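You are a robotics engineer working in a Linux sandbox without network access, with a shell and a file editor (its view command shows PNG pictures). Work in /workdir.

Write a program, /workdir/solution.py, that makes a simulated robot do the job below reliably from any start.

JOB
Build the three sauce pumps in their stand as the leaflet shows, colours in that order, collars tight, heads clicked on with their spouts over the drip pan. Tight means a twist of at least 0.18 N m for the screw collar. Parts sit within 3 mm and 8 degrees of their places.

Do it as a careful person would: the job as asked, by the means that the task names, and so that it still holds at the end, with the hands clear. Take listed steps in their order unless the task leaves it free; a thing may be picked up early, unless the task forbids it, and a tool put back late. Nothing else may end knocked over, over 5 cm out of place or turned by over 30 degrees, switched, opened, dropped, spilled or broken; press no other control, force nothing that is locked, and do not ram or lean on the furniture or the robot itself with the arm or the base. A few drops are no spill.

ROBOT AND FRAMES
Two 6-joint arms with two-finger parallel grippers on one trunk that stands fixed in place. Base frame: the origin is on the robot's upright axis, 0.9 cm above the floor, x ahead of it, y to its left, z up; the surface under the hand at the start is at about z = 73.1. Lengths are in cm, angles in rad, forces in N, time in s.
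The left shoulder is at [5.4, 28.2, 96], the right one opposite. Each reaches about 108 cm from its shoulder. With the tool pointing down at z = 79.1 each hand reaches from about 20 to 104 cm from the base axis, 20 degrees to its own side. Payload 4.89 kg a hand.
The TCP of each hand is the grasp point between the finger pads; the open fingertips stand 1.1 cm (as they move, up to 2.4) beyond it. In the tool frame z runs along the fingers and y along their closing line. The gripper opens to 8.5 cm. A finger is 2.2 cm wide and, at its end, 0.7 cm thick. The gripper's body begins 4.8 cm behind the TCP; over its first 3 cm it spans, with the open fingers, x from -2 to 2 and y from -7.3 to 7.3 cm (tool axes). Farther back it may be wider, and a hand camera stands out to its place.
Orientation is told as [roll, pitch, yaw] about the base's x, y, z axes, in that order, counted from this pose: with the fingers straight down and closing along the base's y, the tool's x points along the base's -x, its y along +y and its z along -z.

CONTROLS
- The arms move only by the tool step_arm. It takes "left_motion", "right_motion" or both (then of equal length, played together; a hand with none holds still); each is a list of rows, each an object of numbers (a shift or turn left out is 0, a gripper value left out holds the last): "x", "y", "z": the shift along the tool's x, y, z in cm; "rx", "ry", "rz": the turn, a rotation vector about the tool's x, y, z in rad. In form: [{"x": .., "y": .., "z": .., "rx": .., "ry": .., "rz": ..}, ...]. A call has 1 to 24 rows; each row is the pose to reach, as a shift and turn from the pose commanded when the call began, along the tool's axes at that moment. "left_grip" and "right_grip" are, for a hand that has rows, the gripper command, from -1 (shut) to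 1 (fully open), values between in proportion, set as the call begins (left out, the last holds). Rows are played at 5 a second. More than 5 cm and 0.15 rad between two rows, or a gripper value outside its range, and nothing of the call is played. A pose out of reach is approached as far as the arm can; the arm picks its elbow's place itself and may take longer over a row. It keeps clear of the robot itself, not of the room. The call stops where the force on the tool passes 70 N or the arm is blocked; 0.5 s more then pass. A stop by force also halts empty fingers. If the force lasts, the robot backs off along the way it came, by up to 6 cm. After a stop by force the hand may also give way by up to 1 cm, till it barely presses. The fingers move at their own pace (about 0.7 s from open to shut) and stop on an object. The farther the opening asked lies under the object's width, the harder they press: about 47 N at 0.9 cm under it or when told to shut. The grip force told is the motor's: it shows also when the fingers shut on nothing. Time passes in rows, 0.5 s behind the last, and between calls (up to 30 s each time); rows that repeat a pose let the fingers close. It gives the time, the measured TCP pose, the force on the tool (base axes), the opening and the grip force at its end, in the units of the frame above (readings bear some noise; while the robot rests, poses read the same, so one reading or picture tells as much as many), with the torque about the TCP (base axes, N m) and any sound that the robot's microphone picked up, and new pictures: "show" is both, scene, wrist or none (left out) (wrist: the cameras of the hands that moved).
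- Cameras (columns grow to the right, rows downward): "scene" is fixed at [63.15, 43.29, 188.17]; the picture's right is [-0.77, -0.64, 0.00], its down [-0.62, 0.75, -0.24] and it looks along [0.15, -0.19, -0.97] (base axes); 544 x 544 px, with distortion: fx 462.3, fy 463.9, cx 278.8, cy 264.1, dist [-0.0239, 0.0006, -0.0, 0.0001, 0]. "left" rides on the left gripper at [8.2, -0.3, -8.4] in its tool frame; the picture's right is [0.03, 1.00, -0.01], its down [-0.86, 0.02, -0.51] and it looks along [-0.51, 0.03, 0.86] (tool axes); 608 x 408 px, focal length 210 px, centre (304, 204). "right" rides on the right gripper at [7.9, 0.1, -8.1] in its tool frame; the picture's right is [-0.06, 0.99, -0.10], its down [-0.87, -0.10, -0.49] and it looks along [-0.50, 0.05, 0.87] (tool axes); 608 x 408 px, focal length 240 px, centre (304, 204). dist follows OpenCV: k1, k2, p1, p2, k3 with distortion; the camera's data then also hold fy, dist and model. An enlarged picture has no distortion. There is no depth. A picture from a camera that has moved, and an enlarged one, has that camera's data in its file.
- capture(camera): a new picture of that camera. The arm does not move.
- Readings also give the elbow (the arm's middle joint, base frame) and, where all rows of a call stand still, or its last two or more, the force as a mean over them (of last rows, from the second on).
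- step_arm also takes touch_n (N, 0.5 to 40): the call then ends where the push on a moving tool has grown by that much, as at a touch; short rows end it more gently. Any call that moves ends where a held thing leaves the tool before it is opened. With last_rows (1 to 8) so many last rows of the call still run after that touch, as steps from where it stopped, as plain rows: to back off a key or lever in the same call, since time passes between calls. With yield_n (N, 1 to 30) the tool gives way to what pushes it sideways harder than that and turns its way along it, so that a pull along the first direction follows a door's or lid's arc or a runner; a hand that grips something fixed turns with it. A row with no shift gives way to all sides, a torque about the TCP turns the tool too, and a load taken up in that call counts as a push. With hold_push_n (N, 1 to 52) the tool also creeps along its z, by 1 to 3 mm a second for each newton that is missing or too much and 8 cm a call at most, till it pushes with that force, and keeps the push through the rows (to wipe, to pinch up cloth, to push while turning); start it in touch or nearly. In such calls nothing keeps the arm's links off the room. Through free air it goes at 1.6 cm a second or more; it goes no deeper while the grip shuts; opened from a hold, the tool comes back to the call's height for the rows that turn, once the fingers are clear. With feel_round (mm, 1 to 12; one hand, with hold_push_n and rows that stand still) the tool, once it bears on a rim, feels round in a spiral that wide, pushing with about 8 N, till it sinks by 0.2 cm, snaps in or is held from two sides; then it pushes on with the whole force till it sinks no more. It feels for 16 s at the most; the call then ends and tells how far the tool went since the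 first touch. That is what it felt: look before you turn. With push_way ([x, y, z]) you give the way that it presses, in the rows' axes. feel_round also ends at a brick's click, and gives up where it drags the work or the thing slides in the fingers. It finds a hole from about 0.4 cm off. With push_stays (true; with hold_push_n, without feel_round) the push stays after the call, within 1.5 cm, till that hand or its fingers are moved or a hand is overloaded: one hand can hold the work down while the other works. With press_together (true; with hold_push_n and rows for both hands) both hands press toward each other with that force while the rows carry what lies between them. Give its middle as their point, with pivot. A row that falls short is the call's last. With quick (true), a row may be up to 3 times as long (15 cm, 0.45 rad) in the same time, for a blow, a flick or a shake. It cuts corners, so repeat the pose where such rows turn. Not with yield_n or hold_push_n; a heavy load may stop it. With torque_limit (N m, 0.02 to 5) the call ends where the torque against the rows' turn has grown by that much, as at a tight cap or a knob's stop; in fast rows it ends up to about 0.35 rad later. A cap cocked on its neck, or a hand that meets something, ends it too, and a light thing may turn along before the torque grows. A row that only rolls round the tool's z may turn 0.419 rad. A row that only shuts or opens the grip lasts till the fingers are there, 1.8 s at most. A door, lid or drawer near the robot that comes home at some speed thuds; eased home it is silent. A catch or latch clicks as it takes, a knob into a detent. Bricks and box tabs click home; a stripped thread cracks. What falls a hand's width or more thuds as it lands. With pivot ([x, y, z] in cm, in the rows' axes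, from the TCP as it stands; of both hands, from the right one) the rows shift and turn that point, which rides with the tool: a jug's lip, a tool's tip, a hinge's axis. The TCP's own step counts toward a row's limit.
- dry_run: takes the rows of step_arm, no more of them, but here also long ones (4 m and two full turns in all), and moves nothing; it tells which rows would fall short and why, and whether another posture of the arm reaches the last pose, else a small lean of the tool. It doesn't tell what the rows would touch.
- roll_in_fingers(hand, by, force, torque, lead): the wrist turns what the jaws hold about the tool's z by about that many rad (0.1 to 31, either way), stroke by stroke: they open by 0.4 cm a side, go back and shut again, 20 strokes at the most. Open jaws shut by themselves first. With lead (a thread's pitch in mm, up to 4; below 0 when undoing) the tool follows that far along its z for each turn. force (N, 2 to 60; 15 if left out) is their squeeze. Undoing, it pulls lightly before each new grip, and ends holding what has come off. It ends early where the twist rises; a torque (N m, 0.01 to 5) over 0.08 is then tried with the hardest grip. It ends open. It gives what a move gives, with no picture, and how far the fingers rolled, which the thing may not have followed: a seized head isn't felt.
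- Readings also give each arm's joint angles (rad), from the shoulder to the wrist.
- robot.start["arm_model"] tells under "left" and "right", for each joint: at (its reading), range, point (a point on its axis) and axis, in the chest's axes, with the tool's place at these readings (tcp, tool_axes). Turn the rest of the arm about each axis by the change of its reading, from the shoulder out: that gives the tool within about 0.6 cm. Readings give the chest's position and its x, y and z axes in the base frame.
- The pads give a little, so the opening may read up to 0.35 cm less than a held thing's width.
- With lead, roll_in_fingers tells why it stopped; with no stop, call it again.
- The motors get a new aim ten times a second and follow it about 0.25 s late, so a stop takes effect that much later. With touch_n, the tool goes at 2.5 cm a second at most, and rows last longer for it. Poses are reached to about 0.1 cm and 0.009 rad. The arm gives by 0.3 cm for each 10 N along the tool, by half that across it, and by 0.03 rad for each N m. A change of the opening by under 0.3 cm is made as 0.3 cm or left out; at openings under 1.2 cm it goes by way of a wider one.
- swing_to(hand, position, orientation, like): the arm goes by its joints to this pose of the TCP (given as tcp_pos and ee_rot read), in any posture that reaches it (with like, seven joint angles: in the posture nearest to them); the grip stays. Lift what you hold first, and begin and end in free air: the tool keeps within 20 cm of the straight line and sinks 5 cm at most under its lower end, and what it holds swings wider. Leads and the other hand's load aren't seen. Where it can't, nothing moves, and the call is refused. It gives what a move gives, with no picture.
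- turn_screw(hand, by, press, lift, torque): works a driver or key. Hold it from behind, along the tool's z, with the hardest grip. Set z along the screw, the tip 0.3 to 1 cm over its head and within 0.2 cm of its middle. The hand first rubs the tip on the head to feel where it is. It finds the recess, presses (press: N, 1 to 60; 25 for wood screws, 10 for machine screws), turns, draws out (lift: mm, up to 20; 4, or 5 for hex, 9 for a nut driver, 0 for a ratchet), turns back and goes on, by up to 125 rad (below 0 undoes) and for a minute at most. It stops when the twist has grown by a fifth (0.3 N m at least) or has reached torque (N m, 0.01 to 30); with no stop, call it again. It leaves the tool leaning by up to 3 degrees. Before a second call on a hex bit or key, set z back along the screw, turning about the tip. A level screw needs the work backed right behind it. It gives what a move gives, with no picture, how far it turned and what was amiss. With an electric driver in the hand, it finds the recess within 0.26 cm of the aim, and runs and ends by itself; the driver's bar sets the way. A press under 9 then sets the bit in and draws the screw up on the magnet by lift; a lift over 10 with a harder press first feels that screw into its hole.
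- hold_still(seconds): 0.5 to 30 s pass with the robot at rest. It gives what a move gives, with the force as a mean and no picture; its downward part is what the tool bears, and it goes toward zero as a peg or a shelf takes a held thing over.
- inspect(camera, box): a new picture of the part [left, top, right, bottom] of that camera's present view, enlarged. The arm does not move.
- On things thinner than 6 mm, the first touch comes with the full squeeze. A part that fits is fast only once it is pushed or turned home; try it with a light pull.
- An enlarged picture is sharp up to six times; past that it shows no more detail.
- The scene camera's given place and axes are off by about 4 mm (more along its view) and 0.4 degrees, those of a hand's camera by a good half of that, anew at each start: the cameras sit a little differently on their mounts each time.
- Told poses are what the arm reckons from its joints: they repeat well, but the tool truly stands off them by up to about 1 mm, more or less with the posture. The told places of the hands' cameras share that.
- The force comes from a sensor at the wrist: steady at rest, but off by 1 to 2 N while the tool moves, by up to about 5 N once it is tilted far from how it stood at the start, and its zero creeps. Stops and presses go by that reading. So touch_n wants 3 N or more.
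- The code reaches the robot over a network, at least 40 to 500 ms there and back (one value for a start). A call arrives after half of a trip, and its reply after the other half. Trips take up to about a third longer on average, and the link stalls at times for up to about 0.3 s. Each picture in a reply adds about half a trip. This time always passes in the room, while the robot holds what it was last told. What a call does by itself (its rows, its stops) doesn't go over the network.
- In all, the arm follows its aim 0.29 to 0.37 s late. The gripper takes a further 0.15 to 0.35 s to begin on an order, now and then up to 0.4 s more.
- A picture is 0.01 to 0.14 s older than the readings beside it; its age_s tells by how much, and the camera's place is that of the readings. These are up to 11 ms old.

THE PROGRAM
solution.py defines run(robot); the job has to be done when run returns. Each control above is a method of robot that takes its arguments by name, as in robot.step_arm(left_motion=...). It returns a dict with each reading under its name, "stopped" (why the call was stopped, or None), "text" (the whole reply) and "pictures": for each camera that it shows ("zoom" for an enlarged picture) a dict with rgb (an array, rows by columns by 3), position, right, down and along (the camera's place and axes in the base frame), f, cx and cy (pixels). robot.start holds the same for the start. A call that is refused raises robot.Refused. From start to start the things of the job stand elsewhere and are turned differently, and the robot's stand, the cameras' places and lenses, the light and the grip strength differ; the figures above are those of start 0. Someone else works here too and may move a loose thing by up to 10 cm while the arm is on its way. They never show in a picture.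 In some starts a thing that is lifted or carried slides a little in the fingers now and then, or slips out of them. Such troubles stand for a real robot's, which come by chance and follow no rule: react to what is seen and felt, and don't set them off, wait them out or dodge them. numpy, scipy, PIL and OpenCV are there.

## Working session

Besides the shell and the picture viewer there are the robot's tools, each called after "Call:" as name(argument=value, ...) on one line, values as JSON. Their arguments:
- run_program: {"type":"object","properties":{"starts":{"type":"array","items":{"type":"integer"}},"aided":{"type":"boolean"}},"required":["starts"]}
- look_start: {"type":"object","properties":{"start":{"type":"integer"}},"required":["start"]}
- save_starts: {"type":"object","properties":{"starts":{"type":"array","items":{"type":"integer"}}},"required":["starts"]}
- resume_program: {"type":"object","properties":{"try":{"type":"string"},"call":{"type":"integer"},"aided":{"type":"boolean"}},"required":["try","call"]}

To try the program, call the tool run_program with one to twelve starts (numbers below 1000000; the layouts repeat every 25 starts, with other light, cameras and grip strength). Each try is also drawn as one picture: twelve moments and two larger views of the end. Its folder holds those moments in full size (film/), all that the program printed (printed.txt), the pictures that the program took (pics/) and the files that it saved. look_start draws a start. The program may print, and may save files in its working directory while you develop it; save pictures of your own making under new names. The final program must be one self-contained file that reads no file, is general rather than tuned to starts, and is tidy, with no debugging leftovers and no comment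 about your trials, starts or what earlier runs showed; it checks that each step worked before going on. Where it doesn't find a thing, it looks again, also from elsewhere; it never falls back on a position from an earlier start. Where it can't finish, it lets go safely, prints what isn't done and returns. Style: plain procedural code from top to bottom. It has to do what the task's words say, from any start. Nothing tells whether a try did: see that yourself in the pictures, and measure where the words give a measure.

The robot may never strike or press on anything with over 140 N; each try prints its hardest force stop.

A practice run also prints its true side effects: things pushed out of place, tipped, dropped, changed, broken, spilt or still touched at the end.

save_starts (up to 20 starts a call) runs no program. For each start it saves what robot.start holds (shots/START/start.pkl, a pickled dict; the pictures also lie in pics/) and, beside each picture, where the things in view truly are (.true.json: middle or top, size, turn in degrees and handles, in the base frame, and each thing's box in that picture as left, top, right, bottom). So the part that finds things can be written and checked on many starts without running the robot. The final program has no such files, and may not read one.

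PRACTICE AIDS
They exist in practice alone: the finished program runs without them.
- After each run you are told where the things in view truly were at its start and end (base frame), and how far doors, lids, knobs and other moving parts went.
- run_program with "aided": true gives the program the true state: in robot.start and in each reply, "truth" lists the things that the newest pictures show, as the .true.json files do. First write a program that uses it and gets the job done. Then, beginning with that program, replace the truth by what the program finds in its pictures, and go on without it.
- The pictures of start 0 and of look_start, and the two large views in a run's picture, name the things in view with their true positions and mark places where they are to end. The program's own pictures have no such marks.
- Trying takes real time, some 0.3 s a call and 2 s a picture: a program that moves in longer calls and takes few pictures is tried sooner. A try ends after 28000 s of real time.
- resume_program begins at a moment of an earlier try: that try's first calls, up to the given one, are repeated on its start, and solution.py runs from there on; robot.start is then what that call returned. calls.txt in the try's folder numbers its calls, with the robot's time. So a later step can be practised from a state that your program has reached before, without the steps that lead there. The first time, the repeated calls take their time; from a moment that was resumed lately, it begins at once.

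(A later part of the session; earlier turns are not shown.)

```bash
cd /workdir && cat src/45_search.py src/50_plan.py
```

```text
# ----------------------------------------------------------------------------
# Vision: search the table for a kind of thing
# ----------------------------------------------------------------------------

BENCH = (54.0, 120.0, -48.0, 92.0)


def bare(picture, things):
    """The free part of a picture that none of these things covers."""
    mask = picture.free.copy()
    for thing in things:
        for corners in thing.shape.solids:
            seen = apply(inverse(camera_of(picture)) @ thing.pose, corners)
            if seen[:, 2].min() > 1:
                blot(mask, pixels_of(picture, seen))
    return mask


def grain_of(world, picture, unexplained):
    """For each pixel, the strength and the (doubled) way of the unexplained edges near it."""
    x, y = picture.slopes
    tensor = np.dstack([(x * x + y * y).sum(2), (y * y - x * x).sum(2), -2 * (x * y).sum(2)])
    unexplained = cv2.erode(unexplained, np.ones((5, 5)))
    tensor *= unexplained[..., None] / np.sqrt(tensor[..., :1] + 16)
    height = camera_of(picture)[2, 3] - world.table
    tensor = cv2.GaussianBlur(tensor, (0, 0), 0.28 * picture.f / height)
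    return np.dstack([tensor / (tensor[..., :1] + 2.5), unexplained])


def hint_of(world, picture, grain, tint):
    """For each pixel: is it of this tint and near an edge, and does it stand out of the table?"""
    per_cm = picture.f / (camera_of(picture)[2, 3] - world.table)
    narrow, wide = (2 * round(radius * per_cm) + 1 for radius in (0.4, 2.0))
    spot, ground = (cv2.medianBlur(picture.rgb, size) + np.float32(20) for size in (narrow, wide))
    fitting = (cv2.blur(tinted(picture.colours, tint), (3, 3)) * grain[..., 3]
               * ramp(cv2.dilate(grain[..., 0], np.ones((wide, wide))), 0.3, 0.6))
    standing_out = ramp(np.abs(spot / ground - 1).max(axis=2), 0.03, 0.2)
    return np.dstack([fitting, fitting * standing_out, grain[..., 3]])


def sketch(shape, azimuth, elevation, count=40):
    """A few edge points, and points a step along their edges, as seen from a direction."""
    index, rim = outline(shape, shape.middle + (spin(z=azimuth) @ spin(y=-elevation))[:3, 0] * 45)
    sums = np.cumsum(np.linalg.norm(shape.way[index], axis=1) * np.where(rim, 1, 0.5))
    index = index[np.searchsorted(sums, (np.arange(count) + 0.5) / count * sums[-1])]
    return np.concatenate([shape.at[index], shape.at[index] + 0.1 * unit(shape.way[index])])


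def sightings(picture, points):
    """The pixels of points, and how much the picture counts for each."""
    seen = apply(inverse(camera_of(picture)), points)
    pixels = pixels_of(picture, seen)
    return pixels, sample(picture.free, pixels) * ramp(np.linalg.norm(seen, axis=-1), 72, 40)


def edge_scores(shape, poses, picture, grain, sketches):
    """For many poses of a shape: the share of its edges that is found, and that is in view."""
    poses = (inverse(camera_of(picture)) @ poses).astype(np.float32)
    eyes = unit(-np.einsum("ni,nij->nj", poses[:, :3, 3], poses[:, :3, :3]) - shape.middle)
    sides = np.column_stack([np.arctan2(eyes[:, 1], eyes[:, 0]), np.arcsin(eyes[:, 2])])
    sides, which = np.unique((sides / 0.3).round() @ (1, 1j), return_inverse=True)
    for side in set(sides) - set(sketches):
        sketches[side] = sketch(shape, 0.3 * side.real, 0.3 * side.imag).astype(np.float32)
    points = np.array([sketches[side] for side in sides])[which]
    pixels, ahead = np.split(pixels_of(
        picture, points @ poses[:, :3, :3].transpose(0, 2, 1) + poses[:, None, :3, 3]), 2, axis=1)
    x, y = np.moveaxis(ahead - pixels, -1, 0)
    found = sample(grain, pixels)
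    agreeing = (found[..., 1] * (x * x - y * y) + found[..., 2] * 2 * x * y) / (x * x + y * y + 1e-6)
    return np.array([(agreeing * found[..., 3]).mean(axis=1), found[..., 3].mean(axis=1)])


def candidates(world, kind, pictures, area, count):
    """The poses on the table at which a kind of thing fits the pictures best."""
    thing = new_thing(world, kind, None)
    shape, size, alike = thing.shape, thing.shape.size, KINDS[kind][2]
    spacing = 1.0 if size > 9 else 0.6
    spots = np.stack(np.meshgrid(np.arange(*area[:2], spacing), np.arange(*area[2:], spacing), 0),
                     axis=-1)[:, :, 0]
    grains = [grain_of(world, picture, bare(picture, world.things)) for picture in pictures]
    hints = [hint_of(world, *pair, thing.tint) for pair in zip(pictures, grains)]
    sketches, poses, scores = {}, [], []
    for rest in rests_of(world, thing):
        middles = spots + apply(rest, shape.middle)
        pixels, weights = zip(*(sightings(picture, middles) for picture in pictures))
        weights = weights / (np.sum(weights, axis=0) + 0.3)
        hint = sum(sample(*pair) * share[..., None] for *pair, share in zip(hints, pixels, weights))
        hint /= hint[..., 2:] + 0.1
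        likely = hint[..., 0] > 0.35
        alike_here = alike if abs(rest[2, 2]) > 0.999 else 1
        yaws = max(1, math.ceil(math.tau * size / (1.4 * spacing * alike_here)) if alike_here else 1)
        for yaw in np.arange(yaws) * math.tau / (yaws * max(alike_here, 1)):
            batch = np.tile(spin(z=yaw) @ rest, (likely.sum(), 1, 1))
            batch[:, :3, 3] += spots[likely]
            shares = np.zeros((2, len(batch)))
            for picture, grain, weight in zip(pictures, grains, weights[:, likely]):
                used = weight > 0.05
                if used.any():
                    shares[:, used] += weight[used] * edge_scores(shape, batch[used], picture,
                                                                  grain, sketches)
            score = shares[0] / (shares[1] + 0.15) + 0.25 * (size < 9) * hint[likely, 1]
            best = np.argsort(-score)[:400]
            poses.append(batch[best])
            scores.append(score[best])
    poses, scores = np.concatenate(poses), np.concatenate(scores)
    marks = poses[:, :3] @ np.array([[*shape.middle, 1], [0, 0, 0, 1], [0, 3 * (alike == 1), 0, 1]]).T
    chosen = []
    while len(chosen) < count and len(scores) and scores.max() > 0.2:
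        best = scores.argmax()
        chosen.append(poses[best])
        scores[np.linalg.norm(marks - marks[best], axis=1).max(axis=1) < 2.2] = 0
    return chosen


def strangeness(world, picture, tint):
    """The edges that no known thing explains, and the pixels of a tint that none explains."""
    unexplained, explained = picture.free.copy(), 0 * picture.free
    for thing in world.things:
        for pixel in edges_in_view(thing, picture, world.things).pixels:
            cv2.circle(unexplained, pixel.round().astype(int), 1, 0, -1)
        if thing.tint == tint:
            explained = np.maximum(explained, 1 - bare(picture, [thing]))
    grain = grain_of(world, picture, unexplained)
    hint = hint_of(world, picture, np.dstack([grain[..., :3], picture.free]), tint)
    return grain, hint[..., int(tint == "grey")] * (1 - 0.8 * explained)


def tumbled(world, kind, pictures, area, count):
    """The poses, at any height and slant, at which a kind of thing fits the pictures best.

    Random poses are scored, and the best of them are varied by less and less.
    """
    thing, random, sketches = new_thing(world, kind, None), np.random.default_rng(0), {}
    shape, centre = thing.shape, thing.shape.skin.mean(axis=0)
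    probes = random.choice(shape.skin, 24, replace=False)
    grains, hints = zip(*(strangeness(world, picture, thing.tint) for picture in pictures))

    def rate(poses):
        points = probes @ poses[:, :3, :3].transpose(0, 2, 1) + poses[:, None, :3, 3]
        scores = -ramp(points[..., 2].min(axis=1), world.table - 0.2, world.table - 2)
        for picture, grain, hint in zip(pictures, grains, hints):
            found, shown = edge_scores(shape, poses, picture, grain, sketches)
            inside = sample(hint, sightings(picture, points)[0]).mean(axis=1)
            scores += (found / (shown + 0.3) + 0.6 * inside) / len(pictures)
        return scores

    spots = random.uniform((*area[::2], world.table), (*area[1::2], world.table + 16), (999, 999, 3))
    odds = np.prod([sample(hint, sightings(picture, spots)[0]) + 0.02
                    for picture, hint in zip(pictures, hints)], axis=0, dtype=float).ravel()
    spots = random.choice(spots.reshape(-1, 3), 120000, p=odds / odds.sum())
    axes = Rotation.random(len(spots), random).as_matrix()
    for spread in (0.8, 0.6, 0.4, 0.3, 0.2, 0.12, 0):
        poses = np.tile(np.eye(4), (len(spots), 1, 1))
        poses[:, :3, :3], poses[:, :3, 3] = axes, spots - axes @ centre
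        order = np.argsort(-np.concatenate([rate(some) for some in np.array_split(poses, 8)]))
        cells = np.column_stack([spots / 3, axes[:, :, 2] * 2]).round()[order]
        best = order[np.sort(np.unique(cells, axis=0, return_index=True)[1])]
        best = best[:count + round(800 * spread)]
        kept = np.repeat(best, 60)
        noise = random.normal(0, spread, (2, len(kept), 3)) * (np.arange(len(kept)) % 60 > 0)[:, None]
        spots = spots[kept] + noise[0]
        axes = Rotation.from_rotvec(noise[1] * 1.5 / shape.size).as_matrix() @ axes[kept]
    return list(poses[best])


def colours_inside(thing, picture, others):
    """The colours of the picture where it shows the thing."""
    eye = camera_of(picture)[:3, 3]
    skin = thing.shape.skin[::1 + len(thing.shape.skin) // 150]
    points = apply(thing.pose, skin + 0.2 * unit(thing.shape.middle - skin))
    pixels, weights = sightings(picture, points[None])
    shown = weights[0] > 0.05
    for other in others:
        if other is not thing and length(middle_of(other) - middle_of(thing)) < 25:
            into = inverse(other.pose)
            shown &= ~crossings(other.shape, apply(into, points), apply(into, eye))[0]
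    return sample(picture.colours, pixels)[0][shown]


def colours_of(world, thing, pictures):
    return np.concatenate([colours_inside(thing, picture, world.things) for picture in pictures])


def hue_of(colours):
    """The hue of the vivid ones among colours: about 0 for red and 1 for yellow."""
    red, green, blue = colours[tinted(colours, "vivid") > 0.5].T
    return float(np.median((green - blue) / (red - blue))) if len(red) > 4 else math.nan


def colouring(world, thing, pictures):
    """How well the colours agree where the pictures should show a thing, 0 to 1."""
    colours = colours_of(world, thing, pictures)
    if thing.hue is not None and not abs(hue_of(colours) - thing.hue) < 0.22:
        return 0.0
    return float(ramp(tinted(colours, thing.tint).sum() / (len(colours) + 50), 0.0, 0.45))


def match(world, thing, pictures, **freedom):
    """Fit a thing; tell how well its edges and its colours agree with the pictures, 0 to 1."""
    return fit(thing, pictures, world.things, **freedom) * colouring(world, thing, pictures)


def depths_in(thing, other):
    """How deep each point of a thing's skin lies in another thing; negative outside."""
    points = apply(inverse(other.pose) @ thing.pose, thing.shape.skin[::3])
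    return -np.min([depth_outside(planes, points) for planes in other.shape.planes], axis=0)


def overlaps(world, thing):
    """Whether a thing would stand where another one is."""
    return any((depths_in(thing, other) > -0.15).mean() > 0.4 or depths_in(other, thing).max() > 0.6
               for other in without(world.things, thing)
               if length(middle_of(other) - middle_of(thing)) < thing.shape.size + other.shape.size)


def search(world, kind, pictures, count=1, area=BENCH, hue=None):
    """Add up to count things of a kind to the world; also give the places that leave doubt."""
    trials = [new_thing(world, kind, pose, hue)
              for pose in candidates(world, kind, pictures, area, 12 + 3 * count)]
    own_size = {"growth": 0.1, "doubt": 1.5} if kind == "leaflet" else {}
    rated = [(match(world, thing, pictures, play=LOOSE, **own_size), thing) for thing in trials]
    found, hunches = [], []
    for share, thing in sorted(rated, key=lambda pair: -pair[0]):
        if len(found) == count or overlaps(world, thing):
            continue
        if share > (0.4 if thing.shape.size > 9 else 0.5):
            settle(world, thing)
            found.append(thing)
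            world.things.append(thing)
        elif share > 0.25 and all(length(middle_of(thing) - point) > 8 for point in hunches):
            hunches.append(middle_of(thing))
    return found, hunches[:4]


def by_hue(hues):
    """The names of three hues, of which one is each sauce's; None if they are too alike."""
    if np.diff(np.sort(hues)).min() > 0.08:
        return [("red", "brown", "yellow")[rank] for rank in np.argsort(np.argsort(hues))]
    return None


# ----------------------------------------------------------------------------
# Planning: grips, free spots and ways through the air
# ----------------------------------------------------------------------------

APPROACH = 6.0
NEAR = 97.0
MAKESHIFT = 3
ROUND, FINE = range(0, 360, 15), range(0, 360, 6)
TILTS, SIDEWAYS = range(-135, 136, 15), range(24, 157, 6)


def swivel(line, tilt, sink=0.0):
    """Turn the closing line from y about z, and then tilt the tool about it; in degrees."""
    return spin(z=math.radians(line)) @ shift(x=-sink) @ spin(y=math.radians(tilt))


def full(centre, width, bite, lines, tilts=TILTS, cost=0.0):
    """Holds in which the fingertips reach past a centre by bite."""
    return centre, width, cost, [swivel(line, tilt) @ DOWN @ shift(z=bite)
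                                 for line in lines for tilt in tilts]


def shallow(centre, width, depth, lines=FINE, tilts=SIDEWAYS, cost=MAKESHIFT):
    """Holds from the side, in which the pads' corners pass the centre's z axis by depth only."""
    return centre, width, cost, [
        swivel(line, tilt, depth - 0.5) @ shift(0.6 * np.sign(90 - tilt), 0, -0.5) @ DOWN @ roll
        for roll in turns(2) for line in lines for tilt in tilts]


@cache
def holds():
    """The ways to hold each kind. Makeshift ones are for what lies far off, cramped or fallen."""
    return {
        "stand": [full(shift(0, 3.55, 4.0), 6.8, 1.5, (0, 180)),
                  full(shift(0, 0.45, 4.0), 0.6, 0.9, (0, 180), cost=1),
                  *(full(shift(x, 2.9, 3.6), 2.44, 1.5, (90, 270), cost=2) for x in (-4, 4))],
        "rack": [full(shift(0, 6, 9.9) @ spin(x=lean), 5.0, 1.8, (0, 180), cost=5 * abs(lean))
                 for lean in (-0.25, 0, 0.25)],
        "plate": [full(shift(z=3.5), 6.0, 0.65, (90, 270)),
                  full(shift(z=3.8), 6.0, 0.6, (90, 270), cost=1),
                  shallow(shift(z=3.6), 6.0, 0.07, (90, 270), (30, 45, 60), 2),
                  shallow(shift(z=2.1), 6.0, 0.07, (90, 270)),
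                  shallow(shift(z=2.1) @ spin(y=math.pi / 2), 4.2, 0.07, (90, 270)),
                  *(full(shift(x, 0, z), 0.3, 0.3, (0, 180), ROUND, MAKESHIFT + 1)
                    for x in (-2.3, 2.3) for z in (0.7, 3.5))],
        "pan": [full(shift(z=1.4), 5.24, 0.8, (0, 180)),
                *(full(shift(x, y, 1.8), 0.2, 0.4, (0, 180), [0], 1 + abs(x))
                  for x in (-4, 0, 4) for y in (-2.52, 2.52))],
        "bottle": [full(shift(z=8.0), 5.38, 1.1, ROUND[::6]),
                   full(shift(z=10.6), 3.14, 0.7, ROUND[::2], TILTS[5:14], 1.5),
                   *(shallow(shift(z=z), 5.38, -0.5, ROUND[::6]) for z in (2, 5))],
        "barrel": [full(shift(z=11.3), 2.1, 0.8, ROUND, TILTS[3:16]),
                   full(shift(z=8.0), 2.1, 0.6, ROUND, [*TILTS[:7], *TILTS[12:]]),
                   *(shallow(shift(z=z), 0.75, 0.35) for z in (0.8, 2.8, 4.6)),
                   *(shallow(shift(z=z), 2.1, 0.4) for z in (7.4, 10.9)),
                   shallow(shift(z=9.7), 3.12, 0.4)],
        "plunger": [full(shift(z=6.5), 1.2, 1.0, ROUND[::2]),
                    shallow(shift(z=6.3), 1.2, 0.5, ROUND, (30, 45, 60), 2),
                    *(shallow(shift(z=z), 1.2, 0.4, cost=MAKESHIFT) for z in (3.3, 6.5))],
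        "collar": [full(shift(z=1.1), 4.16, 0.6, ROUND[::2]),
                   full(shift(z=0.9), 4.16, 0.4, ROUND, ROUND, MAKESHIFT),
                   full(shift(z=2.7), 2.96, 0.3, ROUND, TILTS[4:15], MAKESHIFT)],
        "head": [full(shift(z=1.7), 3.1, 0.9, range(50, 131, 20)),
                 full(shift(z=1.7), 3.1, 0.9, range(230, 311, 20), cost=0.5),
                 *(full(shift(z=1.9), 3.1, 0.3, range(side + 50, side + 131, 10), FINE, MAKESHIFT)
                   for side in (0, 180)),
                 *(shallow(shift(0, -y, 1.74) @ spin(x=math.pi / 2), 0.86, 0.4) for y in (3.5, 5.8))],
    }


def grips_of(thing, limit=np.inf):
    """The ways to hold a thing that cost less than a limit, with the tool's pose in its frame."""
    scale, grips = thing.shape.scale, []
    for centre, width, cost, tools in holds()[thing.kind]:
        width *= scale
        poses = frame(centre[:3, :3], scale * centre[:3, 3]) @ tools @ shift(z=-fingertip(width))
        grips += [SimpleNamespace(pose=pose, width=width, cost=cost,
                                  opening=width + (1 if cost < MAKESHIFT else 0.6))
                  for pose in poses if cost < limit]
    return grips


def obstacles(things):
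    return cKDTree(np.concatenate([np.empty((0, 3))]
                                  + [apply(thing.pose, thing.shape.skin) for thing in things]))


def gaps(world, tree, centres, radii, enough):
    """The room around each ball, up to enough."""
    room = np.minimum(centres[..., 2] - world.table - radii, enough)
    for radius in np.unique(radii):
        alike = radii == radius
        nearest = tree.query(centres[:, alike], distance_upper_bound=radius + enough)[0]
        room[:, alike] = np.minimum(room[:, alike], nearest - radius)
    return room


def clearance(world, tree, hand, poses, balls, enough=2.5):
    """For each tool pose, the least room around the fingers and around the rest of the arm."""
    joints = posture(hand, poses).joints
    links = np.concatenate([np.linspace(joints[:, k], joints[:, k + 1], count, axis=1)[:, 1:]
                            for k, count in enumerate((6, 3, 3))], axis=1)
    centres = balls[:, :3] @ poses[:, :3, :3].transpose(0, 2, 1) + poses[:, None, :3, 3]
    radii = np.concatenate([balls[:, 3], np.full(links.shape[1], 6.5)])
    room = gaps(world, tree, np.concatenate([centres, links], axis=1), radii, enough)
    return room[:, radii < 1].min(axis=1), room[:, radii >= 1].min(axis=1)


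def effort(hand, poses):
    """What it costs an arm to hold each tool pose; endless where it can't."""
    held = posture(hand, poses)
    tilt = np.arccos(np.clip(-poses[..., 2, 2], -1, 1))
    cost = 1.5 * tilt ** 2 + 0.05 * held.angles[..., 3] ** 2 + 0.5 * ramp(held.stretch, 77, 81)
    return np.where(held.reached & (tilt < 1.2), cost, np.inf)


def grip_costs(world, grips, poses, tree=None):
    """The cost of each (pose of a thing, hand, grip), of taking or leaving the thing there."""
    tools = np.asarray(poses)[:, None] @ np.array([grip.pose for grip in grips])
    openings = np.array([grip.opening for grip in grips])
    costs = []
    for hand in world.hands:
        cost = effort(hand, tools) + [grip.cost for grip in grips]
        cost[~posture(hand, shift(z=APPROACH) @ tools).reached] = np.inf
        cost[~posture(hand, tools @ shift(z=-APPROACH)).reached] = np.inf
        for opening in np.unique(openings) if tree else ():
            for back, shut in ((0, 0), (0, 1), (0.4 * APPROACH, 0), (APPROACH, 0)):
                tried = np.isfinite(cost) & (openings == opening)
                fingers, rest = clearance(world, tree, hand, tools[tried] @ shift(z=-back),
                                          gripper_balls(opening - shut), 1.5)
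                crowding = 0.4 * ramp(fingers, 0.8, 0) ** 2 + 0.4 * ramp(rest, 1.5, 0)
                cost[tried] += np.where((fingers > 0.06) & (rest > 0.2), crowding, np.inf)
        costs.append(cost)
    return np.stack(costs, axis=1)


def footprint(thing, pose=None):
    points = apply(thing.pose if pose is None else pose, thing.shape.skin)
    return thinned(points[:, :2], 1.0)


def table_border(world):
    """The lines round the things on the table, with some more room to the left and right."""
    points = np.concatenate([footprint(thing) for thing in world.things])
    wider = np.concatenate([points + (0, 8), points - (0, 8)])
    wider = wider[np.abs(wider[:, 1] - points[:, 1].mean()) < 55]
    return ConvexHull(np.concatenate([points, wider])).equations


def inside_table(world, points):
    """How far points (x, y) lie inside the known part of the table."""
    return -(points @ world.border[:, :2].T + world.border[:, 2]).max(axis=-1)


def free_poses(world, thing, shunned=(), rests=1):
    """Roomy places all over the table to put a thing down, off the shunned footprints."""
    others = without(world.things, *family(thing))
    taken = cKDTree(np.concatenate([*map(footprint, others), *shunned,
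                                    *(footprint(other, other.home) for other in others)]))
    spots = np.mgrid[BENCH[0]:NEAR:2, BENCH[2]:BENCH[3]:2].reshape(2, -1).T
    poses, costs = [], []
    for way in rests_of(world, thing)[:rests]:
        for rest in turns(12) @ way:
            covered = spots[:, None] + footprint(thing, rest)
            room = taken.query(covered, distance_upper_bound=8)[0].min(axis=1)
            margin = inside_table(world, covered).min(axis=1)
            cost = (2 * ramp(room, 8, 0) ** 2 + ramp(margin, 6, 0)
                    + 0.02 * np.linalg.norm(spots - middle_of(thing)[:2], axis=1))
            order = [k for k in np.argsort(cost) if room[k] > 1.5 and margin[k] > 0]
            cells = np.unique((spots[order] / 16).round(), axis=0, return_index=True)[1]
            poses += [shift(*spots[order[k]]) @ rest for k in cells]
            costs += [cost[order[k]] for k in cells]
    return np.reshape(poses, (-1, 4, 4)), np.reshape(costs, (-1, 1, 1))


def within_reach(hand, pose):
    """A pose, drawn in toward the shoulder as far as the arm needs."""
    inward = unit(SHOULDER[:2] * (1, hand.side) - pose[:2, 3])
    while posture(hand, pose).stretch > 80.8:
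        pose = shift(*0.5 * inward) @ pose
    return pose


def detour(world, hand, goal):
    """How far aside to carry a load at half way, so that it passes over bare table."""
    start, end = middle_of(hand.load)[:2], apply(goal @ hand.hold, hand.load.shape.middle)[:2]
    offsets = np.mgrid[-24:25:2, -24:25:2].reshape(2, -1).T
    bends = (start + end) / 2 + offsets
    ways = np.concatenate([np.linspace(start, bends, 25), np.linspace(bends, end, 25)])
    taken = cKDTree(np.concatenate([*map(footprint, without(world.things, *family(hand.load)))]))
    far = np.linalg.norm(ways - SHOULDER[:2] * (1, hand.side), axis=-1)
    risks = (1 + 4 * ramp(taken.query(ways)[0], 6, 1) + 12 * ramp(inside_table(world, ways), 7, 0)
             + 8 * ramp(far, 84, 92))
    costs = (risks[1:] * np.linalg.norm(np.diff(ways, axis=0), axis=-1)).sum(axis=0)
    return offsets[np.argmin(costs + 0.1 * np.linalg.norm(offsets, axis=1))]


def travel(world, hand, goal, opening=None):
    """Go to a pose through the air: an empty hand well above everything, a load low and slowly."""
    balls = gripper_balls(max(hand.opening, opening or 0))
    passage = [hand.aim] + between(hand, hand.aim, goal, 2.0 if hand.load else 4.0)
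    floors = [max(world.table + 16, min(hand.aim[2, 3], goal[2, 3]))] * len(passage)
    if hand.load:
        points = thinned(apply(hand.hold, hand.load.shape.skin), 1.2)
        balls = np.concatenate([balls, np.column_stack([points, np.full(len(points), 0.4)])])
        aside = detour(world, hand, goal)
        passage = [shift(*aside * (1 - abs(part))) @ pose
                   for part, pose in zip(np.linspace(-1, 1, len(passage)), passage)]
        floors = [pose[2, 3] + world.table + 2.5 - lowest(hand.load, pose @ hand.hold)
                  for pose in passage]
    tree = obstacles(without(world.things, *family(hand.load)))
    levels = []
    for pose, floor in zip(passage, floors):
        tried = np.array([shift(z=floor - pose[2, 3] + rise) @ pose for rise in range(26)])
        room = np.min(clearance(world, tree, hand, tried, balls, 1.6), axis=0)
        levels.append(floor + 1 + max(np.flatnonzero(room < 1.5), default=-1))
    levels[0], levels[-1] = max(levels[0], hand.aim[2, 3]), max(levels[-1], goal[2, 3])
    places = np.array(passage)[:, :2, 3]
    spans = np.linalg.norm(places - places[:, None], axis=-1)
    levels = (levels - (4 if hand.load else 0.7) * np.maximum(spans - 4.2, 0)).max(axis=1)
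    stops = [hand.aim, *(within_reach(hand, shift(z=level - pose[2, 3]) @ pose)
                         for pose, level in zip(passage, levels)), goal]
    path = [pose for one, two in zip(stops, stops[1:]) if max(apart(one, two)) > 0.001
            for pose in between(hand, one, two, 3.5 if hand.load else 4.9)]
    if not play(hand, path + [goal] * 2, opening):
        raise Mishap(f"the {hand.name} arm was stopped: {hand.reply['stopped']}")


def rest_pose(hand):
    return shift(48, 50 * hand.side, 110) @ DOWN


def take_turn(world, hand):
    """Get the other hand out of this one's way."""
    for other in without(world.hands, hand):
        if apart(other.aim, rest_pose(other))[0] > 1:
            travel(world, other, rest_pose(other))
```

```bash
cd /workdir && cat src/60_look.py src/70_carry.py
```

```text
# ----------------------------------------------------------------------------
# Looking: the survey, the leaflet, and finding a thing again
# ----------------------------------------------------------------------------

COUNTS = {"bottle": 3, "pan": 1, "stand": 1, "rack": 1, "head": 3, "collar": 3}


def around(point, reach):
    return point[0] - reach, point[0] + reach, point[1] - reach, point[1] + reach


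def snap(hand, points=None):
    """A picture from a hand's camera: its whole view, or enlarged around these points."""
    if points is not None:
        size = np.array(hand.lens.rgb.shape[1::-1])
        seen = apply(inverse(hand.tool @ hand.mount), points)
        pixels = np.clip(pixels_of(hand.lens, seen), 0, size)
        half = size / 2 * max(((np.ptp(pixels, axis=0) + 24) / size).max(), 0.22)
        if half[0] < 0.45 * size[0]:
            middle = np.clip((pixels.min(axis=0) + pixels.max(axis=0)) / 2, half, size - half)
            part = [int(value) for value in (*(middle - half), *(middle + half))]
            reply = hand.robot.inspect(camera=hand.name, box=part)
            return make_picture(hand, reply["pictures"]["zoom"])
    return make_picture(hand, hand.robot.capture(camera=hand.name)["pictures"][hand.name])


def look_at(world, point, radius, distance=28.0, hands=None, earlier=(), slants=(0.15, 0.4, 0.7)):
    """Take a picture of what lies round a point, from a clear side unlike the earlier ones."""
    views = np.array([shift(*point) @ heading @ spin(y=slant) @ roll @ spin(y=0.3) @ DOWN
                      for heading in turns(12) for slant in slants for roll in turns(12)])
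    tree = obstacles(world.things)
    best = (np.inf, None, None)
    for hand in hands or world.hands:
        tools = views @ shift(*-hand.mount[:3, 3] - distance * spin(y=-0.3)[:3, 2])
        eyes = (tools @ hand.mount)[:, :3, 3]
        sights = np.linspace(point + 3 * unit(eyes - point), eyes, 20, axis=1)
        cost = (effort(hand, tools) + 0.02 * np.linalg.norm(tools[:, :3, 3] - hand.aim[:3, 3], axis=1)
                + 2 * ramp(tree.query(sights, distance_upper_bound=2)[0].min(axis=1), 2, 0))
        for picture in earlier:
            camera = camera_of(picture)
            cost += 2 * ramp(unit(eyes - point) @ unit(camera[:3, 3] - point), 0.85, 1)
            cost += 1.5 * ramp(tools[:, :3, 1] @ picture.tool[:3, 1], -0.5, 1)
        cost[np.min(clearance(world, tree, hand, tools, gripper_balls(OPEN)), axis=0) < 2] = np.inf
        if cost.min() < best[0]:
            best = (cost.min(), hand, tools[cost.argmin()])
    _, hand, tool = best
    if hand is None:
        if distance > 55:
            raise RuntimeError("no hand gets a view of the place")
        return look_at(world, point, radius, distance + 10, hands, earlier, slants)
    take_turn(world, hand)
    travel(world, hand, tool, OPEN)
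    return snap(hand, point + radius * np.concatenate([np.eye(3), -np.eye(3)]))


def sweep(world, rows):
    """Pictures of the whole table from high above it; rows are (x, z, tilt) of the tool."""
    pictures = []
    for hand, stations in zip(world.hands, ([68, 43, 18], [-32, -6])):
        for x, z, tilt in rows:
            for y in stations:
                if not move(hand, shift(x, y, z) @ spin(y=-tilt) @ DOWN, opening=OPEN):
                    raise RuntimeError(f"the {hand.name} arm was stopped in its survey")
                pictures.append(snap(hand))
            stations.reverse()
        move(hand, rest_pose(hand))
    return pictures


def place_camera(hand):
    """Find where the camera sits on the hand, by the open fingers in its picture."""
    pads = SimpleNamespace(shape=pads_shape(hand.opening), pose=hand.tool, tint="any", parts=[])
    picture = snap(hand, apply(hand.tool, pads.shape.corners))
    picture.free[:] = 1
    told = hand.mount
    if fit(pads, [picture], play=FIXED, doubt=0.3, mount=(0.3, 0.3, 0.3, 0, 0, 0)) < 0.4:
        hand.mount = told


def find_table(world, pictures):
    """Get a first idea of the table's height, as that at which a bottle fits best."""
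    trials = []
    for world.table in np.arange(71.5, 77, 1.0):
        for pose in candidates(world, "bottle", pictures, BENCH, 2):
            bottle = new_thing(world, "bottle", pose)
            share = match(world, bottle, pictures, play=UPRIGHT, growth=0.03, doubt=0.6)
            trials.append((share, bottle.pose[2, 3], bottle.shape.scale))
    share, world.table, world.scale = max(trials, default=(0, None, world.scale))
    return share > 0.45


def calibrate(world, hand, thing):
    """Trim the camera's axes, the table's height and the set's scale by four views of a thing."""
    for _ in range(3):
        pictures = []
        for distance in (34, 27, 31, 27):
            pictures.append(look_at(world, middle_of(thing), min(thing.shape.size + 3, 13),
                                    distance, [hand], pictures))
        if all(still_there(world, thing, [picture]) for picture in pictures):
            break
        find_again(world, thing)
    else:
        raise RuntimeError(f"the {thing.kind} can't be measured")
    match(world, thing, pictures, play=UPRIGHT, growth=0.02, mount=CAMERA_PLAY)
    rise = shift(z=thing.pose[2, 3] - world.table)
    world.table, world.scale = thing.pose[2, 3], thing.shape.scale
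    for other in without(world.things, thing, *all_of(world, "leaflet")):
        other.shape, other.pose = sized(other.shape, world.scale), rise @ other.pose


def looks(world, point, radius, count=2, **how):
    """Pictures of a place from several sides, by one hand."""
    pictures = [look_at(world, point, radius, **how)]
    while len(pictures) < count:
        pictures.append(look_at(world, point, radius, hands=[pictures[0].hand], earlier=pictures, **how))
    return pictures


def all_over():
    """Places (x, y) whose surroundings cover the bench."""
    return [np.array([x, y]) for x in np.arange(BENCH[0] + 12, BENCH[1] - 10, 19)
            for y in np.arange(BENCH[2] + 14, BENCH[3], 28)]


def find_all(world, kind, count, pictures, area=BENCH, hue=None):
    """Find so many things of a kind; look closer where there is doubt, and at last everywhere."""
    found, hunches = search(world, kind, pictures, count, area, hue)
    hunches += [apply(rack.pose, (0, y, 1)) for rack in all_of(world, "rack") for y in (6, 12)]
    hunches += [np.append(spot, world.table) for spot in all_over()]
    for point in hunches:
        if len(found) < count:
            closer = looks(world, point, 15)
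            found += search(world, kind, closer, count - len(found), around(point, 18), hue)[0]
    if len(found) < count:
        raise RuntimeError(f"a {kind} was not found")
    return found


def name_colours(world, parts, pictures):
    """Tell three coloured parts apart, by a closer look if need be."""
    hues = [hue_of(colours_of(world, part, pictures)) for part in parts]
    if not by_hue(hues):
        hues = [hue_of(colours_of(world, part, looks(world, middle_of(part), 12)))
                for part in parts]
    if not by_hue(hues):
        raise RuntimeError(f"the colours of the {parts[0].kind}s can't be told apart")
    for part, hue, name in zip(parts, hues, by_hue(hues)):
        part.hue, part.colour = hue, name


def best_block(world, pictures, area):
    """The likeliest block with its three name plates, and how well the worst of them fits."""
    best = (0.0, None)
    for pose in candidates(world, "plates", pictures, area, 8):
        plates = new_thing(world, "plates", pose)
        fit(plates, pictures, world.things)
        block = new_thing(world, "block", plates.pose)
        block.parts = [new_thing(world, "plate", block.pose @ shift(0, y * world.scale, 0.53))
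                       for y in SLOTS]
        trial = SimpleNamespace(things=world.things + family(block))
        share = min([match(trial, plate, pictures) for plate in 2 * block.parts][3:])
        if share > best[0]:
            best = (share, block)
    return best


def find_plates(world, pictures):
    """Find the block with the name plates, and confirm it by a closer look."""
    block = best_block(world, pictures, BENCH)[1]
    for spot in ([block.pose[:2, 3]] * 2 if block else []) + all_over():
        closer = looks(world, np.append(spot, world.table + 3), 12, 3)
        share, block = best_block(world, closer, around(spot, 15))
        if share > 0.42:
            world.things += family(block)
            plates, block.parts = block.parts, []
            refit(block, closer, world.things, IN_PLACE)
            block.parts = plates
            return name_colours(world, plates, closer)
    raise RuntimeError("the name plates were not found")


def survey(world):
    """Find everything on the table, and tell the coloured parts apart."""
    for hand in world.hands:
        move(hand, shift(z=max(108 - hand.aim[2, 3], 0)) @ hand.aim, opening=OPEN)
        move(hand, rest_pose(hand))
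        place_camera(hand)
    pictures = sweep(world, [(68, 110, 0.0), (86, 108, 0.25)])
    if not find_table(world, pictures):
        pictures += sweep(world, [(60, 106, 0.0), (76, 106, 0.0)])
        if not find_table(world, pictures):
            raise RuntimeError("the table with the parts was not found")
    leaflet = find_all(world, "leaflet", 1, pictures)
    for hand, kind in zip(world.hands[::-1], ("head", "bottle")):
        calibrate(world, hand, min(find_all(world, kind, 2, pictures),
                                   key=lambda thing: apart(thing.pose, rest_pose(hand))[0]))
    world.things = leaflet
    for kind, count in COUNTS.items():
        found = find_all(world, kind, count, pictures)
        if kind in ("bottle", "head"):
            name_colours(world, found, pictures)
        if kind == "rack":
            rack = found[0]
            rack.parts = [new_thing(world, "plunger", rack.pose @ shift(x * world.scale, 0, 0.48))
                          for x in RACK_HOLES]
            world.things += rack.parts
    find_plates(world, pictures)
    find_all(world, "barrel", 3, pictures)


def read_leaflet(world):
    """The colours from left to right, as the view from above and the bottles' step agree."""
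    leaflet = all_of(world, "leaflet")[0]
    panels = ([(14.1, 7.5), (16.4, 7.5), (18.7, 7.5)], [(7.1, 21.2), (8.8, 20.6), (10.5, 20.0)])
    patch = np.mgrid[-0.5:0.6:0.1, -0.5:0.6:0.1, 0:1].reshape(3, -1).T
    pictures, readings = [], []
    for _ in range(4):
        point = apply(leaflet.pose @ SHEET, (12, 13, 0))
        pictures.append(look_at(world, point, 15, 38, earlier=pictures))
        match(world, leaflet, pictures[-1:])
        for panel in panels:
            pixels, weights = sightings(pictures[-1], np.array(
                [apply(leaflet.pose, leaflet.shape.scale * apply(SHEET @ shift(x, y), patch))
                 for x, y in panel]))
            order = weights.min() > 0 and by_hue([*map(hue_of, sample(pictures[-1].colours, pixels))])
            if order and order in readings:
                return order
            readings.append(order)
    raise RuntimeError("the leaflet could not be read")


def still_there(world, thing, pictures):
    """Bring the known pose of a thing up to date; tell whether it is seen there."""
    before = thing.pose
    level = np.abs(before[2, :3]).max() > 0.9999
    share = refit(thing, pictures, world.things, ON_TABLE if level else LOOSE)
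    if share * colouring(world, thing, pictures) > (0.36 if thing.shape.size > 9 else 0.42):
        return True
    place(thing, before)
    return False


def best_pose(world, thing, poses, pictures):
    """Move a thing to the best fit near any of these poses; tell how good that is."""
    best, pose_of_best = 0.0, thing.pose
    for pose in poses:
        place(thing, pose)
        share = match(world, thing, pictures, play=FREE, doubt=0.3)
        sunk = lowest(thing, thing.pose) < world.table - 0.4
        if share > best and not sunk and not overlaps(world, thing):
            best, pose_of_best = share, thing.pose
    place(thing, pose_of_best)
    return best


def turn_name_up(world, plate, pictures):
    """Make the pose of a plate agree with its lettering, which runs along its upper edge."""
    band = np.mgrid[-2:2.01:0.1, 0:1, 2.7:3.61:0.1].reshape(3, -1).T * world.scale
    poses = [plate.pose, plate.pose @ shift(z=4.2 * world.scale) @ spin(y=math.pi)]
    flicker = np.zeros(2)
    for picture in pictures:
        facing = abs(unit(camera_of(picture)[:3, 3] - middle_of(plate)) @ plate.pose[:3, 1])
        pixels, weights = sightings(picture, np.array([apply(pose, band) for pose in poses]))
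        slopes = np.linalg.norm([sample(slope, pixels) for slope in picture.slopes], axis=(0, 3))
        flicker += facing * np.median(slopes * weights, axis=1)
    place(plate, poses[flicker.argmax()])


def locate(world, thing, poses, pictures, area):
    """Find a thing in an area, however it lies, and confirm that by a closer look."""
    share = best_pose(world, thing, poses + candidates(world, thing.kind, pictures, area, 12), pictures)
    if share < 0.7 and thing.kind in STEPS:
        poses = [thing.pose] + tumbled(world, thing.kind, pictures, area, 16)
        share = best_pose(world, thing, poses, pictures)
    if share < 0.35:
        return False
    world.things.append(thing)
    pictures = looks(world, middle_of(thing), thing.shape.size + 2, 2, distance=24)
    if best_pose(world, thing, [thing.pose], pictures) < 0.42:
        world.things.pop()
        return False
    if thing.kind == "plate":
        turn_name_up(world, thing, pictures)
    settle(world, thing)
    return True


def find_again(world, thing, guesses=()):
    """Search for a thing that may have moved: where it was, along its way, and then all over."""
    known, poses = world.things, [thing.pose, *guesses]
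    places = [apply(pose, thing.shape.middle)[:2] for pose in poses]
    places += sorted(all_over(), key=lambda spot: length(spot - places[0]))
    world.things = without(known, *family(thing))
    try:
        for spot in places:
            pictures = looks(world, np.append(spot, world.table + 3), 18, 3, distance=32)
            for holder in [other for other in known if any(part is thing for part in other.parts)]:
                if holder.pump is None and not still_there(world, holder, pictures):
                    return find_again(world, holder)
            if locate(world, thing, poses, pictures, around(spot, 22)):
                return None
    finally:
        world.things = known
    raise RuntimeError(f"a {thing.kind} is lost")


# ----------------------------------------------------------------------------
# Picking up and putting down
# ----------------------------------------------------------------------------

EXTRA_MOVE = 4.0


def alike_poses(thing, pose):
    return pose @ turns(KINDS[thing.kind][2] or 24)


def cheapest(costs):
    return np.unravel_index(costs.argmin(), costs.shape)


def plan_move(world, thing, goals, goal_costs=0.0):
    """The hand and grip that bring a thing to a goal, or to a stop from which that can be done.

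    It tries the direct way, then stops on the table, and then stops that turn the thing over.
    """
    every = grips_of(thing)
    tree = obstacles(without(world.things, *family(thing)))
    takes = grip_costs(world, every, [thing.pose], tree)
    useful = np.array([grip.cost < MAKESHIFT for grip in every])
    leaves = np.full((len(goals), *takes.shape[1:]), np.inf)
    leaves[..., useful] = grip_costs(world, grips_of(thing, MAKESHIFT), goals, tree) + goal_costs
    least = takes.min() + leaves.min(initial=np.inf)
    useful[np.argsort(takes[0].min(axis=0))[:40]] = True
    for rests in (0, 1, 5) if np.isfinite(least) else ():
        useful |= (rests > 1) & (np.random.default_rng(0).random(len(every)) * len(every) < 700)
        grips = [grip for grip, kept in zip(every, useful) if kept]
        poses, onward = goals, leaves[..., useful]
        if rests:
            stops, stop_costs = free_poses(world, thing, rests=rests)
            at_stops = grip_costs(world, grips, stops, tree)
            poses = np.concatenate([goals, stops])
            for _ in range(3):
                beyond = (at_stops + onward.min(axis=0)).min(axis=(1, 2), keepdims=True)
                onward = np.concatenate([onward[:len(goals)],
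                                         at_stops + stop_costs + EXTRA_MOVE + beyond])
        costs = takes[..., useful] + onward
        if costs.min() < (np.inf if rests else least + EXTRA_MOVE):
            pose, hand, grip = cheapest(costs)
            return SimpleNamespace(hand=world.hands[hand], grip=grips[grip], goal=poses[pose],
                                   final=pose < len(goals))
    return None


def grasp(world, hand, thing, grip):
    """Look at a thing once more and shut the fingers on it."""
    take_turn(world, hand)
    above = thing.pose @ grip.pose @ shift(z=-APPROACH)
    room = clearance(world, obstacles(world.things), hand, above[None], gripper_balls(OPEN))
    travel(world, hand, above, OPEN if np.min(room) > 0.5 else grip.opening)
    if not still_there(world, thing, [snap(hand, apply(thing.pose, thing.shape.corners * 1.2))]):
        raise Mishap(f"the {thing.kind} is not where it was seen")
    tool = thing.pose @ grip.pose
    set_opening(hand, grip.opening)
    play(hand, between(hand, hand.aim, tool @ shift(z=-4)) + [tool @ shift(z=-0.3), tool, tool],
         touch_n=6)
    if apart(hand.tool, tool)[0] > 0.3:
        raise Mishap(f"the fingers met something on their way to the {thing.kind}")
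    set_opening(hand, grip.width - 1.5)
    if abs(hand.opening - grip.width) > 0.35 or hand.opening < 0.1:
        raise Mishap(f"the fingers did not get the {thing.kind}")
    detach(world, thing)
    hand.load, hand.width, hand.hold = thing, hand.opening, inverse(hand.tool) @ thing.pose


def lift(world, hand):
    """Lift the load, and draw it out from under whatever stands over it."""
    move(hand, shift(z=2.7) @ hand.aim, 0.9)
    points = apply(hand.load.pose, hand.load.shape.skin)
    others = obstacles(without(world.things, *family(hand.load))).data
    roof = cKDTree(others[others[:, 2] > points[:, 2].max(), :2])
    covered = points[roof.query(points[:, :2])[0] < 0.5, :2]
    if len(covered):
        way = unit(hand.tool[:2, 3] - covered.mean(axis=0))
        move(hand, shift(*way * (np.ptp(covered @ way) + 1.5)) @ hand.aim, touch_n=6)


def release(hand):
    """Open the fingers a little and draw them back."""
    hand.load = None
    set_opening(hand, hand.opening + 1.0)
    move(hand, hand.aim @ shift(z=-APPROACH), 1.5)


def hover(world, hand, goal, height, beneath=()):
    """Hold the load over a goal and see how it sits in the fingers; give the picture."""
    load = hand.load
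    travel(world, hand, within_reach(hand, shift(z=height) @ goal @ inverse(hand.hold)))
    picture = snap(hand, np.concatenate([apply(load.pose, load.shape.corners), *beneath]))
    if refit(load, [picture], family(load), IN_FINGERS, hand.tool) < 0.35:
        raise Mishap(f"the {load.kind} is askew in the fingers")
    hand.hold = inverse(hand.tool) @ load.pose
    return picture


def set_down(hand, goal):
    """Lower the load till it bears at a goal, and let go of it."""
    tool = goal @ inverse(hand.hold)
    if move(hand, shift(z=0.8) @ tool, 0.5, touch_n=6):
        move(hand, shift(z=-0.2) @ tool, 0.15, touch_n=5)
    release(hand)


def put_down(world, hand, goal):
    load = hand.load
    lift(world, hand)
    hover(world, hand, goal, 2.5)
    set_down(hand, goal)
    place(load, goal)


def give_up_load(world, hand, origin):
    """After a mishap, put back what the hand still holds, and get the hand clear."""
    try:
        if hand.load:
            travel(world, hand, within_reach(hand, shift(z=3.5) @ origin @ inverse(hand.hold)))
            return set_down(hand, origin)
    except Mishap as mishap:
        print(mishap)
    return release(hand)


def make_room(world, thing, goals, goal_costs):
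    """Move the neighbour aside that keeps the hands from a thing or from its goals."""
    ends = np.array([thing.pose, *goals[:1]])[:, :3, 3]
    movable = [other for other in without(world.things, thing)
               if other.kind in ("pan", "bottle", "barrel", "collar", "head") and other.pump is None]
    movable.sort(key=lambda other: np.linalg.norm(middle_of(other) - ends, axis=1).min()
                 - other.shape.size)
    racks = without(all_of(world, "rack"), thing)
    for gone in [*([other] for other in movable[:4] + racks), movable[:3], movable[:3] + racks]:
        fewer = without(world.things, *sum(map(family, gone), []))
        plan = plan_move(SimpleNamespace(**{**vars(world), "things": fewer}), thing, goals, goal_costs)
        if plan:
            if gone[0].kind == "rack" and gone[0].home is None:
                gone[0].home = gone[0].pose
            zone = [np.array(ring(radius, 0, x, y))[:, :2]
                    for radius in (1, 3.5, 6) for pose in (thing.pose, plan.goal)
                    for x, y, _ in apply(pose @ plan.grip.pose, np.outer((0, -6, -12, -18), UP))]
            return carry(world, gone[0], *free_poses(world, gone[0], zone))
    raise RuntimeError(f"the {thing.kind} can't be reached")


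def carry(world, thing, goals, goal_costs=0.0, finish=put_down):
    """Bring a thing to one of the goals; after a mishap, find it and begin again."""
    for _ in range(14):
        plan, origin = plan_move(world, thing, goals, goal_costs), thing.pose
        if not plan:
            make_room(world, thing, goals, goal_costs)
            continue
        try:
            grasp(world, plan.hand, thing, plan.grip)
            origin = thing.pose
            if plan.final:
                return finish(world, plan.hand, plan.goal)
            put_down(world, plan.hand, plan.goal)
        except Mishap as mishap:
            print(f"{mishap}; trying again")
            give_up_load(world, plan.hand, origin)
            find_again(world, thing, [origin, plan.goal])
    raise RuntimeError(f"the {thing.kind} could not be brought to its place")
```

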